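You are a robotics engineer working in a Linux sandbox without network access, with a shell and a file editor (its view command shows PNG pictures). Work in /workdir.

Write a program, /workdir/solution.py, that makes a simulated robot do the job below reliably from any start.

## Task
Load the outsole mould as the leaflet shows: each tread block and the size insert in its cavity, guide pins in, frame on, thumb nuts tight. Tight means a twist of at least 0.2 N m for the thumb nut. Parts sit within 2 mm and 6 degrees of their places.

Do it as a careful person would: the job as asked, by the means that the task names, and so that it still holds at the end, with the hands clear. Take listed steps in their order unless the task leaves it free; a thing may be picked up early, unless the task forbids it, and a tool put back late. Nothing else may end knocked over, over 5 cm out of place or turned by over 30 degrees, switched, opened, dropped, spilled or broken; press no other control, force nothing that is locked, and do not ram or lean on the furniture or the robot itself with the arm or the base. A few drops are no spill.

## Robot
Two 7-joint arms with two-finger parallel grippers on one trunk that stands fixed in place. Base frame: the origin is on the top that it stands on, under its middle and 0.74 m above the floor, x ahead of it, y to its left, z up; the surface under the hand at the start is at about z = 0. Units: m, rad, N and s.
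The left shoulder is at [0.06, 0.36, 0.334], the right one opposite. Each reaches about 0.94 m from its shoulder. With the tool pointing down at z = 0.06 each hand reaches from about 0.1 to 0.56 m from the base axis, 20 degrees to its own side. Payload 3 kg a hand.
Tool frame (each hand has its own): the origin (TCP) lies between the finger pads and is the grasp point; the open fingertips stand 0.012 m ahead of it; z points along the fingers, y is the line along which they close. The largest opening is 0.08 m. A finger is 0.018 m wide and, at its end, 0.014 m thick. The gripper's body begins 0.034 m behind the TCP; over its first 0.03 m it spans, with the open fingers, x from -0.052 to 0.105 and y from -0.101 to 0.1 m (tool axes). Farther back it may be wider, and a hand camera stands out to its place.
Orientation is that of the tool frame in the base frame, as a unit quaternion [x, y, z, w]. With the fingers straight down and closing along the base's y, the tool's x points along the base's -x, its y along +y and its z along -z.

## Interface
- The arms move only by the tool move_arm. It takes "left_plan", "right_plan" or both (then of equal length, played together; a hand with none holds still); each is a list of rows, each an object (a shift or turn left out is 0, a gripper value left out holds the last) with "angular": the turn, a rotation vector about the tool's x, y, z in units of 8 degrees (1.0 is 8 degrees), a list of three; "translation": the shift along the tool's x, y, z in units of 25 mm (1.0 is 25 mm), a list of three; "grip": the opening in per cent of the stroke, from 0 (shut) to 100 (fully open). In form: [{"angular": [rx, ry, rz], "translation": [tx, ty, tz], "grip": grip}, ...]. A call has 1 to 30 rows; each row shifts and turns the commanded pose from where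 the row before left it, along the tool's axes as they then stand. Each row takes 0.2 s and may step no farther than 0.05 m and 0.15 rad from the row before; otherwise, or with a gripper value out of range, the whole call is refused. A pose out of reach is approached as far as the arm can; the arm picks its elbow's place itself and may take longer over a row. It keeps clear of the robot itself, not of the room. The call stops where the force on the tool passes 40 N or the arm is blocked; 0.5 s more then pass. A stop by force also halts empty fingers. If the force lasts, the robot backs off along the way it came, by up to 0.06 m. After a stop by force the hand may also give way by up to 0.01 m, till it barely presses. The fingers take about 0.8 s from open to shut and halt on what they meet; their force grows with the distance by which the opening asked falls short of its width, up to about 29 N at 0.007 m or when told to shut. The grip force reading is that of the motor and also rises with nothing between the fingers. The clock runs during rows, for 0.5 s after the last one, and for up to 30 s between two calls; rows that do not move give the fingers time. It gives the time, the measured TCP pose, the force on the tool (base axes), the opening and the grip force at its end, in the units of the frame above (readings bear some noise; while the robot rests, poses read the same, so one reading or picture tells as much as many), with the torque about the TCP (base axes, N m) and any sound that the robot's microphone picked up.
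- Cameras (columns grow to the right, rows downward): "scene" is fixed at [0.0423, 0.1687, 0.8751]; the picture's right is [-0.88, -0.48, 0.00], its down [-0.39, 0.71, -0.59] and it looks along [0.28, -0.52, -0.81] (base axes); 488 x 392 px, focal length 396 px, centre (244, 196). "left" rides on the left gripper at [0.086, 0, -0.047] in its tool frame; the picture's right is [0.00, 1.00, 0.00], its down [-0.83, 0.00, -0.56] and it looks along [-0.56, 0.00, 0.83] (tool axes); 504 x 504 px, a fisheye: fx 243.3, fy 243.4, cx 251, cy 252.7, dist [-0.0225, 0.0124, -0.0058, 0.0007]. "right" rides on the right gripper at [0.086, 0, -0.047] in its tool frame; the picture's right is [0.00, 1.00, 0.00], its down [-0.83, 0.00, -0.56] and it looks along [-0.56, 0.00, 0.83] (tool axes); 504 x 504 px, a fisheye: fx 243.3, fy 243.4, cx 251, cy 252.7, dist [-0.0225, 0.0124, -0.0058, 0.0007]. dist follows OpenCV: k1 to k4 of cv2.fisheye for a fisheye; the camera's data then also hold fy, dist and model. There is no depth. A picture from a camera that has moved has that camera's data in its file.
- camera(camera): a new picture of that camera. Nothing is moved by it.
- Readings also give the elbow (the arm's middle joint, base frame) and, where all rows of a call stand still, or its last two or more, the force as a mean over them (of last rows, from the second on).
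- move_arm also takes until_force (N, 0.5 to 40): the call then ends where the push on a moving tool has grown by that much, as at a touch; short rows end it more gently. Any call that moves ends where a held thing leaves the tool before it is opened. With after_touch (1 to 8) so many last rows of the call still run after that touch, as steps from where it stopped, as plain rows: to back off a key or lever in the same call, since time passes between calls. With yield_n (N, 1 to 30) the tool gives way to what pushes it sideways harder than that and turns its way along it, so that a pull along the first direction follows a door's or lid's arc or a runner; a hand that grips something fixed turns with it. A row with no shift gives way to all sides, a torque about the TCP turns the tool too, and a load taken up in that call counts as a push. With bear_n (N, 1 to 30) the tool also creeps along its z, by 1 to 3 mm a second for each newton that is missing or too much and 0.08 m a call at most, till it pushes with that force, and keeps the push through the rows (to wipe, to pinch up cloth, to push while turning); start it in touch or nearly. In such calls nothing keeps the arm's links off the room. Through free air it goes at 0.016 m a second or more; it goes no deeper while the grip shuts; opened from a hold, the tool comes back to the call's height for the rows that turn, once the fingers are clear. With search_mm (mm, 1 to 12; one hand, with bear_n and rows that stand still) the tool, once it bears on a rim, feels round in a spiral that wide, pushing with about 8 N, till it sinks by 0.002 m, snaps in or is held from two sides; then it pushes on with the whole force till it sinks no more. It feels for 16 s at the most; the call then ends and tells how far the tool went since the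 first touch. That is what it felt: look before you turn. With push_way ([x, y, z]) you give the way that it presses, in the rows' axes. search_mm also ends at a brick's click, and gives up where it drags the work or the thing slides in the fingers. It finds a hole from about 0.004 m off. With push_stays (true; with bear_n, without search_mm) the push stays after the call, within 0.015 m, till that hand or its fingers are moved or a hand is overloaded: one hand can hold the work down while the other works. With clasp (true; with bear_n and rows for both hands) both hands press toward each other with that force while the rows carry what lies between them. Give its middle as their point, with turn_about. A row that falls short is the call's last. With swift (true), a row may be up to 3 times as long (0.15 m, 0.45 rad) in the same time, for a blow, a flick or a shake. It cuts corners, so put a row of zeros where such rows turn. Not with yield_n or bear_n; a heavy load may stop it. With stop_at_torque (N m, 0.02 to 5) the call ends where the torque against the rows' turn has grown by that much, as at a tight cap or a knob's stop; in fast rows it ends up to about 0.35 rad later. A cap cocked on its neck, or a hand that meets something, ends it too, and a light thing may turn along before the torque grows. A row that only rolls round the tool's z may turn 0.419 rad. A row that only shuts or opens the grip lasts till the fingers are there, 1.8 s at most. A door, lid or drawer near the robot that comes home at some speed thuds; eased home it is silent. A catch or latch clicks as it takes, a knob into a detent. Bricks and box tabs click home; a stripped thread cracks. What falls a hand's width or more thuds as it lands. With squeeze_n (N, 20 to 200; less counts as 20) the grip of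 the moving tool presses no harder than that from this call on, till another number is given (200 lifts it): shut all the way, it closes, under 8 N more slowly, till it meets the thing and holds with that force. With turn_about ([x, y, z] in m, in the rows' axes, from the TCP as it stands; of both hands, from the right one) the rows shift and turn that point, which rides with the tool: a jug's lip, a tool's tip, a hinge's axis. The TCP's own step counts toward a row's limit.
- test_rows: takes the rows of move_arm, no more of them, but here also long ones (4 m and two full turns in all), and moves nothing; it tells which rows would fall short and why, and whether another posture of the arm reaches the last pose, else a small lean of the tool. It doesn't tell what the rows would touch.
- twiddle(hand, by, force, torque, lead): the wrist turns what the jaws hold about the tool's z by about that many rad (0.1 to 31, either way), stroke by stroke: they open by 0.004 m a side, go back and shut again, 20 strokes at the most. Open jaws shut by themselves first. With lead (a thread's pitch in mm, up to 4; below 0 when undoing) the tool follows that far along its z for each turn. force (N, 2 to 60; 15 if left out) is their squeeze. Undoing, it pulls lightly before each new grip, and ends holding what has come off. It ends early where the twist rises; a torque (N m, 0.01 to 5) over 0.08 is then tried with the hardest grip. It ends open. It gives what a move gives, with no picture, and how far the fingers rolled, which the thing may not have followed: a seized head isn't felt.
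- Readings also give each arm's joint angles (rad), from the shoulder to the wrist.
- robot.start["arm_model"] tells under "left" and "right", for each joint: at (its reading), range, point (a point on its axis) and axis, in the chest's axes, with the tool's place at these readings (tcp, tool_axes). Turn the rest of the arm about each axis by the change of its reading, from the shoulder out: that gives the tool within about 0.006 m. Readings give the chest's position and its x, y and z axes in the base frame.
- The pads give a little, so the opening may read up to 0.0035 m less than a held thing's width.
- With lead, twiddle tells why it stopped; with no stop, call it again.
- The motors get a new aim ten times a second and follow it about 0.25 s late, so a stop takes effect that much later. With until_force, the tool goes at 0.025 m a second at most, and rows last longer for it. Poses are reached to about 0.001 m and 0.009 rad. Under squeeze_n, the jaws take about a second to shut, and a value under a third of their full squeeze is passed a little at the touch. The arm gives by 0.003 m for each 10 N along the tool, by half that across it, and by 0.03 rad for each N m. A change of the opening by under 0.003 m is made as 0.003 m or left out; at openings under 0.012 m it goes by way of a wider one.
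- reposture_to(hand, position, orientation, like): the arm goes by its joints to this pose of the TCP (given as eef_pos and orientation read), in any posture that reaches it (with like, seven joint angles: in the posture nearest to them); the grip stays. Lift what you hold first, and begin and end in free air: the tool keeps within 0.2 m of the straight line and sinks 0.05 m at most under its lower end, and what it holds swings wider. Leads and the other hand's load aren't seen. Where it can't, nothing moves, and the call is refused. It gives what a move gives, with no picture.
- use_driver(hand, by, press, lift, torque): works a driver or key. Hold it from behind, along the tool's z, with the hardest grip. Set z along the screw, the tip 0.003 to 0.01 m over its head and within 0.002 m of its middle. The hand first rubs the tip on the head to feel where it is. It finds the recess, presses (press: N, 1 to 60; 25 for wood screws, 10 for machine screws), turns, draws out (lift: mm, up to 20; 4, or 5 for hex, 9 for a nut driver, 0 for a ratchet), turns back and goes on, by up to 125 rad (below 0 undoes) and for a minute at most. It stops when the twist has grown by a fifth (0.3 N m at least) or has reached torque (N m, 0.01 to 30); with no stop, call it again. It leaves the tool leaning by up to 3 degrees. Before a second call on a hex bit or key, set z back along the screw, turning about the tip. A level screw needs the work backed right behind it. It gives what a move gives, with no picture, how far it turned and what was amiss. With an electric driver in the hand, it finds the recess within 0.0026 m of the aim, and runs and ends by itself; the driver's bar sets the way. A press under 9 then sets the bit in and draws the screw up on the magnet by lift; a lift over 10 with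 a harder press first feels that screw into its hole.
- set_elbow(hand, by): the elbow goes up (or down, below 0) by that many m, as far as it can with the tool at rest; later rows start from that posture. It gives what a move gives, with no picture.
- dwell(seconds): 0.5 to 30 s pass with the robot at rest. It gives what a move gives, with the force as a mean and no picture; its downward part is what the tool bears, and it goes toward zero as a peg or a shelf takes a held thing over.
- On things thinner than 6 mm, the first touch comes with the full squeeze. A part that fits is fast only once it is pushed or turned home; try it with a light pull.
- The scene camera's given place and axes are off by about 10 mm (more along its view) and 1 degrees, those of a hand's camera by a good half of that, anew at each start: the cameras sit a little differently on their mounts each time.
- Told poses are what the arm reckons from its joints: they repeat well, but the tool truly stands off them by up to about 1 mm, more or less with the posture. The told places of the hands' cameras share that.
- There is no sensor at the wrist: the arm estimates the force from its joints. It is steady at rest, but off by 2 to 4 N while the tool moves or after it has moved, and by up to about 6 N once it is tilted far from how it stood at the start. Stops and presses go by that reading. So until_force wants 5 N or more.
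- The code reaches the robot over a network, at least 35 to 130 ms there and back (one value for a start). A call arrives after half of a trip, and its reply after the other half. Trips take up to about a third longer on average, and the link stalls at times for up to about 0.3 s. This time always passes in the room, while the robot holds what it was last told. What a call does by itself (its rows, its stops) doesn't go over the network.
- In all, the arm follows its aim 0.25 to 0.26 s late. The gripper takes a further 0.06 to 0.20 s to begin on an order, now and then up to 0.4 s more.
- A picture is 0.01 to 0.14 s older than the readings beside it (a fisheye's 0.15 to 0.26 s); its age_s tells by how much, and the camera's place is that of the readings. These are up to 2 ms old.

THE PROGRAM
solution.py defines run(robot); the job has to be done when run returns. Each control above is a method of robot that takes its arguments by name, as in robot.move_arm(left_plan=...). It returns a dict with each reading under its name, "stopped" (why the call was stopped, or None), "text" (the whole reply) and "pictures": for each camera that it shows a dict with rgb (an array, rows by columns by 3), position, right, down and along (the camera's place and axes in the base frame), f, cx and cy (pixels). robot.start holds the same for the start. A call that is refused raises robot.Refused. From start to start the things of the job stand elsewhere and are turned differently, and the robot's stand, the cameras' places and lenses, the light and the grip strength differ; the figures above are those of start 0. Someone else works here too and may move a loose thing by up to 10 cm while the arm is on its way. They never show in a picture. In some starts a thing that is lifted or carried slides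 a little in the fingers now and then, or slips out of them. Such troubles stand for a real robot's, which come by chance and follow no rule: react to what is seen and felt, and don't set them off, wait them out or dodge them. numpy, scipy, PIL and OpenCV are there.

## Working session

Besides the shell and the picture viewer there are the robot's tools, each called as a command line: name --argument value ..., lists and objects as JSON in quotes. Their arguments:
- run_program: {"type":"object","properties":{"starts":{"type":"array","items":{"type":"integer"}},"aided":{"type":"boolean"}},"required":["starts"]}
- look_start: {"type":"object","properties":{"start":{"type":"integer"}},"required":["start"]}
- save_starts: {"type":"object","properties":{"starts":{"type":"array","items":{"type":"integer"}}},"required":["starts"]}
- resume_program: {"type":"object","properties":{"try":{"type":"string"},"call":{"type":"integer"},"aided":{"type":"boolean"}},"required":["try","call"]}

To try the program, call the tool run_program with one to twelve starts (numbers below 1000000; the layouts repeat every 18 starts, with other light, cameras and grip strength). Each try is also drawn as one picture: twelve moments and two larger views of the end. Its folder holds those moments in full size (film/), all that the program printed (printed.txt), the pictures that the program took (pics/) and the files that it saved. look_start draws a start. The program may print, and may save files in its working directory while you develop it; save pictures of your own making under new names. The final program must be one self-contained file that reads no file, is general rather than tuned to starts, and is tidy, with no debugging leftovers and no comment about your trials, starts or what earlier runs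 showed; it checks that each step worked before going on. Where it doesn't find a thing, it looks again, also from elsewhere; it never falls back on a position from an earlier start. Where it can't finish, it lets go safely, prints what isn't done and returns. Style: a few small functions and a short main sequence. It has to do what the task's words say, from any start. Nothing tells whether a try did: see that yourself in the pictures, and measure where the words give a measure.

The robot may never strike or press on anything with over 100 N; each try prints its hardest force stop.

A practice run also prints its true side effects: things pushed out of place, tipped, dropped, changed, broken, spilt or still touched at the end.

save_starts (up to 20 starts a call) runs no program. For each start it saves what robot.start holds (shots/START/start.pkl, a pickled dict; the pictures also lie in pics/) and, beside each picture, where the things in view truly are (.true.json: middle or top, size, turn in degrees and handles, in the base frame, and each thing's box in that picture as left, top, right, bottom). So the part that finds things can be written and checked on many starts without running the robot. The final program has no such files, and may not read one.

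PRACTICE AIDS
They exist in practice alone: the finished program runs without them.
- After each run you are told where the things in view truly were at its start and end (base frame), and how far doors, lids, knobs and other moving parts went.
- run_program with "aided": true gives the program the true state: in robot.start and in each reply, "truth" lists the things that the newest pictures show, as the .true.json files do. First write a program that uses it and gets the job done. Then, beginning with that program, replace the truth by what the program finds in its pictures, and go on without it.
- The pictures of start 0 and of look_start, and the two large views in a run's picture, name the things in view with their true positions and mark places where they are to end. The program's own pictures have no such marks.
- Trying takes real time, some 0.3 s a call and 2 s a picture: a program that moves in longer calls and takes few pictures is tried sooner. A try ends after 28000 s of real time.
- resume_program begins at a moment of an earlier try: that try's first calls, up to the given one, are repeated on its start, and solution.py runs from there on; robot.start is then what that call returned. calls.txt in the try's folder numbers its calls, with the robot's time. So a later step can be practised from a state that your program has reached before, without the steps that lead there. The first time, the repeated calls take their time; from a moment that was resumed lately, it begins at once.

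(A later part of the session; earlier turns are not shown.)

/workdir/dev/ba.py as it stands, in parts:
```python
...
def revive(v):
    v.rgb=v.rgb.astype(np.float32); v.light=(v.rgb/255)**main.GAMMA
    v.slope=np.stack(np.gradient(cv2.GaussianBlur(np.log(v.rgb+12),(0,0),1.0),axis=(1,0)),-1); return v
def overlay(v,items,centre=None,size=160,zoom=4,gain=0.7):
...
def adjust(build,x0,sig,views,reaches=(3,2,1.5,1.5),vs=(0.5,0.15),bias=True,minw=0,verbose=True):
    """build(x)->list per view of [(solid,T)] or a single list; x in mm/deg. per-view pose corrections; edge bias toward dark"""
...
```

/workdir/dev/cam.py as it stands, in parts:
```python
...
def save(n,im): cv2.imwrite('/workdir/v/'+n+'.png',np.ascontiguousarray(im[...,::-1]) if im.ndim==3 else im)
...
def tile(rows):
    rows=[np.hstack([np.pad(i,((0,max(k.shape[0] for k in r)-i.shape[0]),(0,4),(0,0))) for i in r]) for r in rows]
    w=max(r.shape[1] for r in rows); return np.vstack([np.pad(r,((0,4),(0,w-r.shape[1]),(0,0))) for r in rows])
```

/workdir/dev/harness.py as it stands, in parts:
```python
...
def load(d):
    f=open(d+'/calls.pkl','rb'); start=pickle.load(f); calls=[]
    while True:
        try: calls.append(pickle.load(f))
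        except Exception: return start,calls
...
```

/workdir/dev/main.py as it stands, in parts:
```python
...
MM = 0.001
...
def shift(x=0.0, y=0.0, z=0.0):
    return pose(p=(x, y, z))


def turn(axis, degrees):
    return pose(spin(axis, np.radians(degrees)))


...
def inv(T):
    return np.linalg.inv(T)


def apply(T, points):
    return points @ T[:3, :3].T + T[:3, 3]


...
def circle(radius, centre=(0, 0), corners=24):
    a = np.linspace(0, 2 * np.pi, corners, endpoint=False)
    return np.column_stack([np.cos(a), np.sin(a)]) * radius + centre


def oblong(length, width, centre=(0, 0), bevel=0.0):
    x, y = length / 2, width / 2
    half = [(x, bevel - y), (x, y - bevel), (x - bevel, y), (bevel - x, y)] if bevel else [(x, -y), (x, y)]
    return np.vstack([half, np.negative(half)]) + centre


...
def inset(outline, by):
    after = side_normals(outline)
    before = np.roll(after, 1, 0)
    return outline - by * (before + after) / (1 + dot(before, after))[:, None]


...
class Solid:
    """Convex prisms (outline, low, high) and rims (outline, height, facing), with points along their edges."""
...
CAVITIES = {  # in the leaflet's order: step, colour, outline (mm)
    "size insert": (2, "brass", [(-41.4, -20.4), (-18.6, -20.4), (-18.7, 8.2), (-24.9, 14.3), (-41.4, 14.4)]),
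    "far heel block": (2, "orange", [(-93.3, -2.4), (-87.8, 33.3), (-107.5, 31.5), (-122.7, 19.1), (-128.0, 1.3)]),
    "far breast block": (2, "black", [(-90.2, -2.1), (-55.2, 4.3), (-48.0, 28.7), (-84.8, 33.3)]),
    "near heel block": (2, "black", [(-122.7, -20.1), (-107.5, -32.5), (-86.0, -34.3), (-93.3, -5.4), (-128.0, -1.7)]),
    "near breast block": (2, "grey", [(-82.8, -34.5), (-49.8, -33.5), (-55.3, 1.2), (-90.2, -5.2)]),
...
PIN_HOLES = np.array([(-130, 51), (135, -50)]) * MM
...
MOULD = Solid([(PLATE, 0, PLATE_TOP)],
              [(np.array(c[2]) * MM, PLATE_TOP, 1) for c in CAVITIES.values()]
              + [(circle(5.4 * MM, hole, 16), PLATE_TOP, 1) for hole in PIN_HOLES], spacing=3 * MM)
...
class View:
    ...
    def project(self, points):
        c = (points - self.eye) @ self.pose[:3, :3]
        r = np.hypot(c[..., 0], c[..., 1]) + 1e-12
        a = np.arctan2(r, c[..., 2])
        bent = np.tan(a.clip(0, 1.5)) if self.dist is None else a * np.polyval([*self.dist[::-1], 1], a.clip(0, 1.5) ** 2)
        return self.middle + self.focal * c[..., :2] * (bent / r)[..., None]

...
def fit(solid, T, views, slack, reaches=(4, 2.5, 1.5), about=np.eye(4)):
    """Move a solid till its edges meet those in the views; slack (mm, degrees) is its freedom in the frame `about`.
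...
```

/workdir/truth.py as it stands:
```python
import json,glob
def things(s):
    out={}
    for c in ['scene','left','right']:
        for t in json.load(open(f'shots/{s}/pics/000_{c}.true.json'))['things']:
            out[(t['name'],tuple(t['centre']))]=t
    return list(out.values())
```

View /workdir/v/a.png

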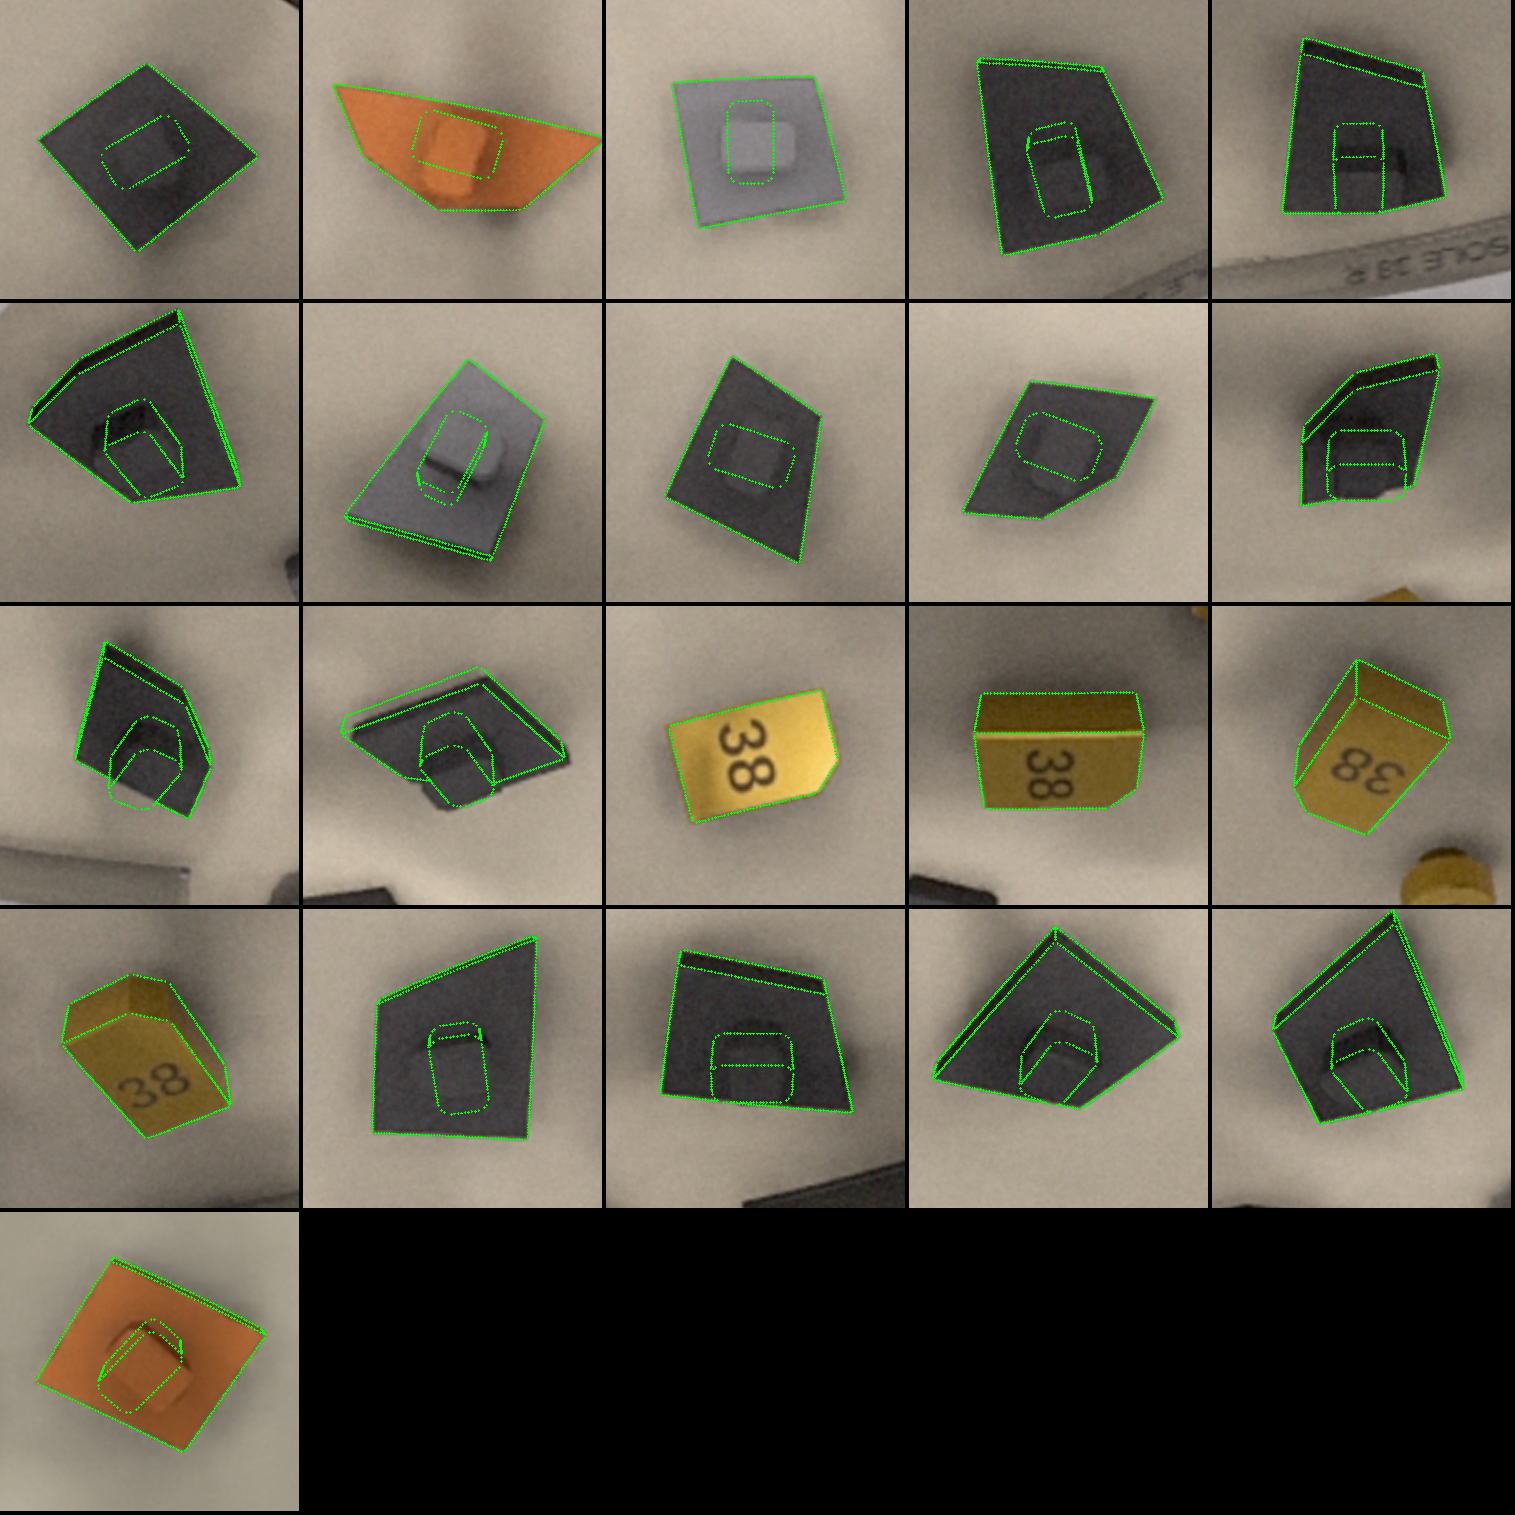

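```bash
cd /workdir/dev && cat > t6.py <<'E'
from ba import *
S=pickle.load(open('runs/008_start3/measure.pkl','rb'))
OP=np.array([[-131.0, 0.1], [-124.8, -21.5], [-108.2, -35.0], [-85.2, -36.4], [-47.5, -35.9], [-13.3, -40.1], [46.1, -49.7], [68.8, -45.1], [104.3, -32.0], [122.8, -17.7], [130.9, 4.5], [124.8, 24.7], [98.8, 41.7], [72.3, 48.9], [45.2, 49.1], [-12.0, 31.0], [-46.4, 31.0], [-86.2, 36.0], [-108.5, 33.9], [-124.8, 20.7]])*MM
FR=Solid([(oblong(.31,.14,bevel=.006),0,.008)],[(OP,.008,1)]+[(circle(.0056,h,16),.008,1) for h in PIN_HOLES],spacing=2*MM)
for t,v in S['views']:
    if t[0] in('frame','mould'):
        revive(v)
        A,sa=fit(FR,shift(.4128,-.0477,.011)@turn(Z,-90.5),[v],(3,3,3,.3,.3,1),(4,3,2,1.5))
        B,sb=fit(MOULD,S['mould']@shift(-.0024,-.0005),[v],(3,3,3,.3,.3,1),(4,3,2,1.5))
        print(t[0],'frame',A[:3,3]*1000+[0,0,8],round(sa,2),'mould',B[:3,3]*1000+[0,0,20],round(sb,2))
G={}
for t,v in S['views']:
    if len(t)>1: G.setdefault(str(t),(t,[]))[1].append(revive(v))
def centroid(p):
    m=cv2.moments(np.float32(p)); return np.array([m['m10'],m['m01']])/m['m00']
ims=[]
for t,V in G.values():
    if 'block' in t[0] or 'insert' in t[0]:
        name=min((k for k,c in CAVITIES.items() if c[1]==t[0].split()[0]),key=lambda k:abs(np.ptp(inset(np.array(CAVITIES[k][2]),.4),axis=0)-np.array(t[3][:2])*1000).sum())
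        P=np.array(CAVITIES[name][2]); c=centroid(P); P=P-c; mid=(P.min(0)+P.max(0))/2
    else: name=t[0]; mid=np.zeros(2)
    T0=shift(*t[1][:2])@turn(Z,t[2])@shift(*-mid*MM)
    def build(x):
        T=T0@shift(*x[:2]*MM,x[11]*MM)@turn(Z,x[2]); x=x*MM
        if 'insert' in name: return [(Solid([(inset(P*MM,x[3]),0,x[10])],spacing=.7123*MM),T)]
        if 'nut' in name: return [(Solid([(circle(x[3]),0,x[4]),(circle(x[5]),x[4],x[10])],[(circle(x[6]),x[10],1)],spacing=.7123*MM),T)]
        if 'pin' in name: return [(Solid([(circle(x[3]),x[4],x[10]),(oblong(x[7],x[8],x[5:7],x[9]),0,x[4])],spacing=.7123*MM),T)]
        return [(Solid([(inset(P*MM,x[3]),0,x[4]),(oblong(x[7],x[8],x[5:7],x[9]),x[4],x[10])],spacing=.7123*MM),T)]
    x0=[0,0,0,.4,7,0,0,17,10,1.5,18 if 'block' in name else 14,0]
    sig=[1,1,1,.3,2 if len(V)>1 else .3,2,2,2,2,.5,1 if len(V)>1 else .01,1 if len(V)>1 else .3]
    if 'nut' in name: x0=[0,0,0,8,7,13.3,4,0,0,0,16,0]; sig=[1,1,0,2,2,1,1,0,0,0,2,1]
    if 'pin' in name: x0=[0,0,0,5,17,-np.sign(t[1][1])*25,0,90,26,1,47,0]; sig=[1,1,1,.5,3,5,2,10,3,.3,2,1]
    try: x,sd,E=adjust(build,x0,sig,V,(8,6,4,3,2,2,1.5,1.5) if 'pin' in name else (4,3,2,2,1.5,1.5),vs=(0.5,0.15),bias=False,verbose=False)
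    except SystemExit: continue
    print(name.ljust(18),len(V),x, (P.mean(0) if 'block' in name else ''))
    ims+=[overlay(v,build(x),np.array(t[1]),130,1.9) for v in V]
save('a',tile([ims[i:i+6] for i in range(0,len(ims),6)]))
E
python t6.py
```

```text
mould frame [412.98 -47.41  20.29] 0.85 mould [245.07 -49.31  20.82] 0.88
mould frame [412.5  -47.92  20.7 ] 0.86 mould [244.98 -49.71  20.8 ] 0.89
mould frame [412.71 -47.61  20.27] 0.9 mould [245.25 -49.28  20.31] 0.87
mould frame [412.48 -47.79  20.43] 0.88 mould [244.9  -49.21  20.45] 0.86
mould frame [412.82 -48.07  19.43] 0.96 mould [244.89 -49.83  20.46] 0.9
mould frame [412.3 -47.3  19.5] 0.96 mould [244.72 -49.6   19.74] 0.91
mould frame [412.81 -47.7   19.54] 0.94 mould [244.67 -49.96  20.51] 0.89
mould frame [412.4  -47.47  19.74] 0.95 mould [244.6  -49.9   20.42] 0.87
mould frame [413.07 -47.61  20.49] 0.86 mould [245.53 -49.29  20.47] 0.86
mould frame [413.26 -47.21  19.6 ] 0.87 mould [244.99 -48.83  20.18] 0.92
mould frame [412.71 -47.94  19.85] 0.85 mould [245.01 -49.88  20.55] 0.87
mould frame [413.3  -47.05  19.93] 0.92 mould [244.97 -49.87  20.83] 0.89
mould frame [413.14 -47.95  20.05] 0.84 mould [245.14 -49.76  20.4 ] 0.88
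frame frame [412.27 -47.81  20.25] 0.91 mould [244.62 -49.38  20.21] 0.91
frame frame [412.59 -47.67  20.09] 0.92 mould [245.16 -49.27  21.1 ] 0.9
frame frame [411.53 -47.21  20.06] 0.9 mould [243.78 -49.39  20.26] 0.9
frame frame [412.69 -47.77  20.58] 0.89 mould [244.84 -48.81  20.7 ] 0.94
frame frame [412.77 -48.12  20.46] 0.89 mould [245.19 -50.45  20.62] 0.94
frame frame [412.61 -47.99  20.36] 0.92 mould [244.89 -50.23  20.79] 0.92
near front block   1 [-0.26 -0.05  0.25  0.15  7.04 -0.26  0.32 16.5  10.12  1.54 18.    0.04] [ 0.52 -0.05]
guide pin          1 [ 0.29 -0.26  0.09  3.64 18.   22.43  2.51 90.85 30.79  1.04 46.34 -0.05] 
toe block          1 [ 0.22  0.72  0.05  0.23  6.93  0.9  -0.87 18.94  9.53  1.45 18.   -0.07] [ 2.67 -1.32]
near breast block  1 [-0.67  0.44 -0.29  0.04  7.05 -0.3  -0.44 15.44  9.3   1.47 18.    0.04] [-0.4  -0.28]
far ball block     3 [-0.14  0.02  0.27  0.36  6.52  0.15  0.28 17.12 11.3   1.09 14.33  2.41] [-1.69  2.22]
far front block    1 [ 0.79  0.74 -0.22  0.15  7.26 -0.96 -1.21 18.85 11.17  1.36 18.    0.19] [0.81 1.26]
far breast block   1 [-0.58 -0.16 -0.19  0.17  7.05  1.27 -0.27 16.03  9.19  1.76 18.    0.05] [ 1.05 -0.26]
near heel block    4 [ 0.52  0.3  -0.01  0.26  6.39 -0.77 -0.98 17.25 10.28  1.91 15.63  1.79] [-1.44 -1.38]
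size insert        4 [-0.11 -0.13  0.36  0.42  7.    0.    0.   17.   10.    1.5  13.66  1.7 ] 
near waist block   4 [ 0.15  0.01 -0.06  0.19  6.57 -0.87  0.26 16.16 11.11  1.8  16.53  1.99] [-1.3   0.31]
thumb nut          4 [ 0.05 -0.16  0.    7.88  8.26 13.42  4.2   0.    0.    0.   17.28  0.46] 
guide pin          4 [  0.22   0.56  -0.17   4.96  29.45 -21.73   0.26  86.95  28.69  -0.58  53.38  -5.01] 
far waist block    1 [-0.08 -0.07  0.29  0.15  7.22 -0.64  0.66 16.43 10.37  1.11 18.    0.06] [-0.16  0.07]
```

```bash
cd /workdir/dev && cat > t7.py <<'E'
from ba import *
S=pickle.load(open('runs/008_start3/measure.pkl','rb'))
G={}
for t,v in S['views']:
    if len(t)>1: G.setdefault(str(t),(t,[]))[1].append(revive(v))
ims=[]
for t,V in G.values():
    if len(V)>2: ims+=[overlay(v,[],np.array(t[1]),100,3.7,0.55) for v in V[1:3]]
save('a',tile([ims[i:i+4] for i in range(0,len(ims),4)]))
E
python t7.py
```

```text
(no output)
```

View /workdir/v/a.png

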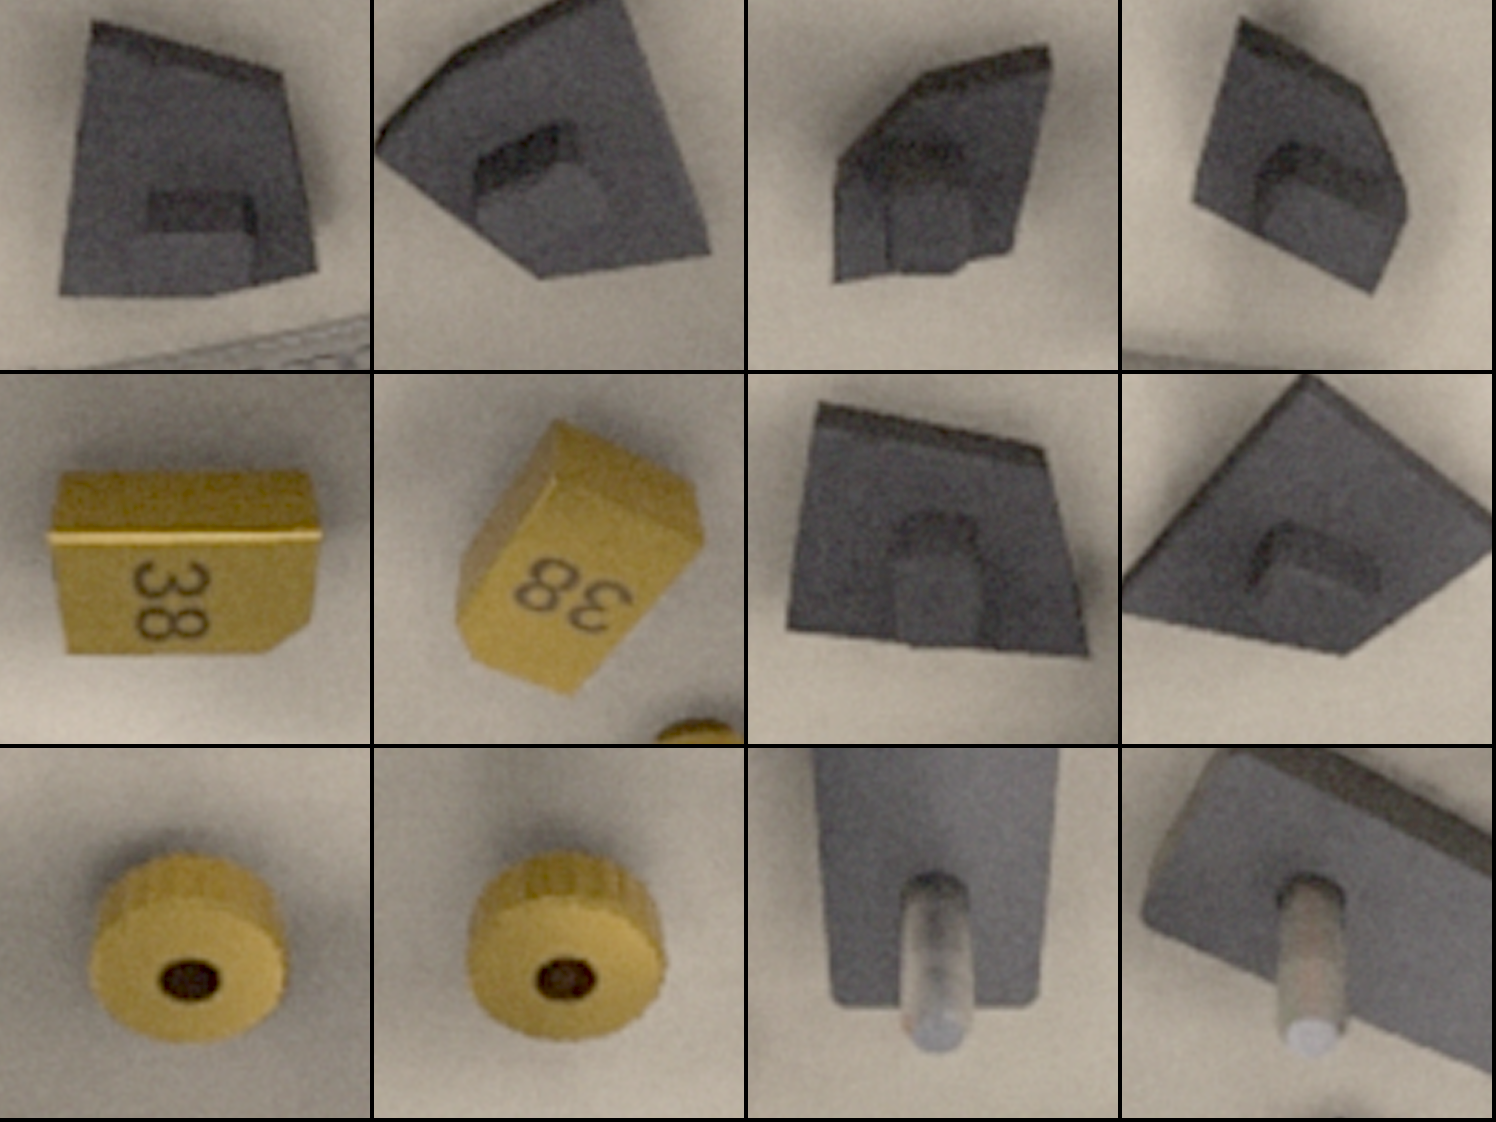

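```bash
cd /workdir
python - <<'E'
from truth import things
Y0={0:-.35,1:-.35,2:-.35,11:-.35,14:-.35,17:-.35,12:-.3,10:-.25,15:-.2,4:-.15}
import collections
d=collections.defaultdict(list)
for s in range(18):
    y0=Y0.get(s,-.05)
    for t in things(s):
        if 'tread' in t['name'] or t['name'] in('thumb nut','brass size insert'): continue
        c=t['centre']; d[t['name']].append((s,round((y0-c[1])*1000),round((c[0]-.245)*1000),round(c[2]*1000),t['size'],t['yaw']))
for k,v in d.items():
    print(k,v[0][4],[(a[0],a[1],a[2],a[3],int(a[5])) for a in v] if k!='guide pin' else set(a[1:4] for a in v))
E
```

```text
blue mould frame [0.31, 0.14, 0.008] [(0, 0, 173, 16, -90), (1, 0, 173, 16, -90), (2, 3, 167, 16, -90), (3, -2, 168, 16, -91), (4, 0, 173, 16, -90), (5, -5, 160, 16, -89), (6, 0, 173, 16, -90), (7, -1, 167, 16, -91), (8, 0, 173, 16, -90), (9, 0, 173, 16, -90), (10, -5, 162, 16, -90), (11, 0, 173, 16, -90), (12, 0, 173, 16, -90), (13, 0, 173, 16, -90), (14, 0, 173, 16, -90), (15, 2, 167, 16, -90), (16, 0, 173, 16, -90), (17, 0, 173, 16, -90)]
guide pin [0.01, 0.01, 0.045] {(292, 223, 27), (-292, 223, 27)}
leaflet [0.42, 0.193, 0.265] [(0, 27, 354, 133, -91), (9, 0, 352, 133, -90), (13, 0, 352, 133, -90), (16, 0, 352, 133, -90)]
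thumb screw [0.022, 0.022, 0.065] [(9, -415, 72, 37, 90), (16, -415, 72, 37, 90)]
card tube [0.048, 0.046, 0.16] [(13, 433, 90, 80, 90)]
left instep block [0.082, 0.068, 0.048] [(16, -423, 176, 24, -177)]
```

```bash
cd /workdir/dev && cat > t8.py <<'E'
from ba import *
import glob,json
from truth import things
Y0={0:-.35,1:-.35,2:-.35,11:-.35,14:-.35,17:-.35,12:-.3,10:-.25,15:-.2,4:-.15}
import os; os.chdir('/workdir')
im=np.full((760,1100,3),255,np.uint8)
P=lambda u,v:(int(550+u*1000),int(480-v*1000))
for s in range(18):
    y0=Y0.get(s,-.05)
    for t in things(s):
        if 'tread' in t['name'] or t['name'] in('thumb nut','brass size insert'):
            c=t['centre']; col=(200,150,0) if 'nut' in t['name'] else (255,0,0) if y0<-.29 else (0,0,0)
            cv2.circle(im,P(y0-c[1],c[0]-.245),4,col,-1); cv2.putText(im,str(s),P(y0-c[1]+.005,c[0]-.245),0,.35,col)
for r in [(-.155,-.07,.155,.07),(-.155,.098,.155,.238),(-.21,.258,.21,.45)]: cv2.rectangle(im,P(*r[:2]),P(*r[2:]),(0,0,255))
for u in np.arange(-.5,.51,.1): cv2.putText(im,'%.1f'%u,P(u,-.27),0,.4,(0,120,0)); cv2.line(im,P(u,-.26),P(u,.48),(200,230,200))
for v in np.arange(-.2,.5,.1): cv2.putText(im,'%.1f'%v,P(-.55,v),0,.4,(0,120,0)); cv2.line(im,P(-.5,v),P(.5,v),(200,230,200))
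save('a',im)
E
PYTHONPATH=/workdir python t8.py
```

```text
Traceback (most recent call last):
  File "/workdir/dev/t8.py", line 1, in <module>
    from ba import *
  File "/workdir/dev/ba.py", line 2, in <module>
    import pickle, main, numpy as np, cv2
  File "/workdir/dev/main.py", line 4, in <module>
    import cv2
ModuleNotFoundError: No module named 'cv2'
```

View /workdir/v/a.png

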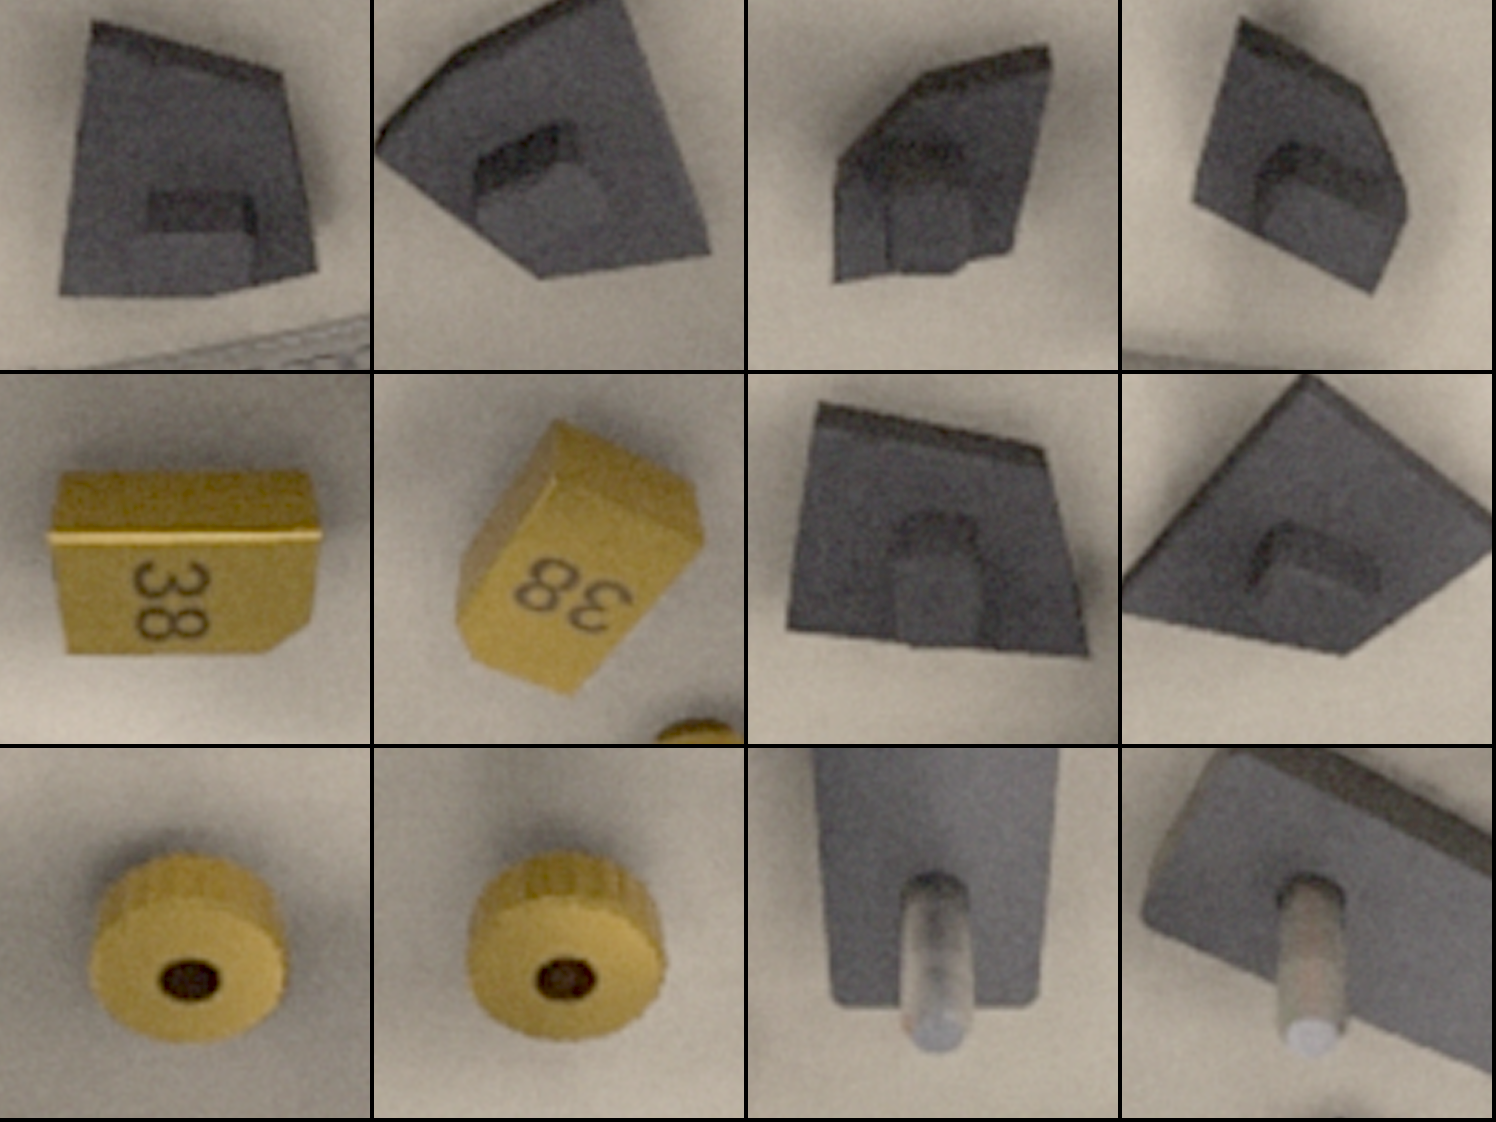

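```bash
cd /workdir/dev && cp ../truth.py . && sed -i "s#f'shots/#f'/workdir/shots/#" truth.py && cat >> truth.py <<'E'
Y0=[{0:-.35,1:-.35,2:-.35,11:-.35,14:-.35,17:-.35,12:-.3,10:-.25,15:-.2,4:-.15}.get(s,-.05) for s in range(18)]
E
python t8.py && cp ../v/a.png ../v/map.png
```

```text
(no output)
```

View /workdir/v/map.png

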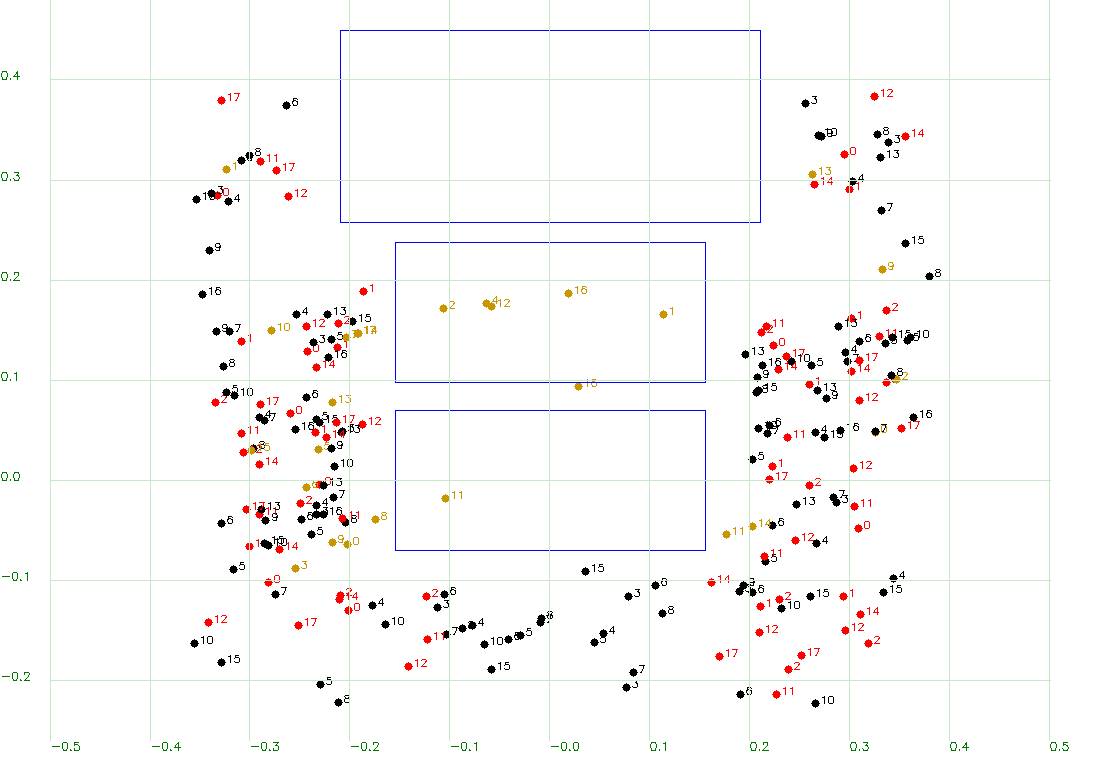

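```bash
cd /workdir/dev && cat > t9.py <<'E'
from ba import *
def box(u0,u1,v0,v1,h): return (shift((u0+u1)/2,(v0+v1)/2,h/2),((u1-u0)/2,(v1-v0)/2,h/2))
B=[box(.405,.46,-.03,.12,.165),box(.41,.52,-.2,-.08,.09),box(.47,.8,-.15,.25,.14),box(.55,1,.25,.47,.27),
   box(-.44,-.39,-.09,.10,.072),box(-.47,-.378,.135,.22,.05),box(-.8,-.46,-.1,.25,.11),box(-1,-.55,.25,.47,.27),
   box(.225,.315,.208,.238,.025),box(-.315,-.225,.208,.238,.025),box(-.5,.5,.475,.48,.3)]
def draw(im,v,pts,col):
    for a,b in pts:
        P=np.linspace(a,b,40); p=v.project(P); ok=np.linalg.norm(p-252,axis=1)<270
        for i in range(39):
            if ok[i] and ok[i+1]: cv2.line(im,tuple((p[i]*1.5*16).astype(int)),tuple((p[i+1]*1.5*16).astype(int)),col,1,cv2.LINE_AA,4)
import itertools
ims=[]
for s,idx in ((0,(0,1,4,5)),(3,(4,5))):
  S=pickle.load(open(f'runs/007_start{s}/survey.pkl','rb')); M=shift(.245,[-.35,0,0,-.05][s])@turn(Z,-90)
  for i in idx:
    v=S['views'][i]; v.pose=M@shift(.0024,.0005)@inv(S['mould'])@v.pose
    im=cv2.resize(v.rgb.astype(np.uint8),None,fx=1.5,fy=1.5,interpolation=cv2.INTER_CUBIC)
    for T,h in B:
        C=np.array(list(itertools.product((-1,1),repeat=3))); W=apply(M@T,C*h)
        draw(im,v,[(W[a],W[b]) for a in range(8) for b in range(a) if abs(C[a]-C[b]).sum()==2],(255,0,255))
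    L=M@shift(.027 if s==0 else 0,.352)@turn(Z,-1 if s==0 else 0)
    A=[apply(L,np.array([[sx*.21,-.0965,0],[sx*.21,.04,.265],[sx*.21,.0965,0]])) for sx in (-1,1)]
    draw(im,v,[(A[0][k],A[1][k]) for k in range(3)]+[(a[k],a[k-1]) for a in A for k in range(3)],(0,255,0))
    ims.append(im)
save('a',tile([ims[:2],ims[2:4]])); save('b',tile([ims[4:]]))
E
python t9.py
```

```text
(no output)
```

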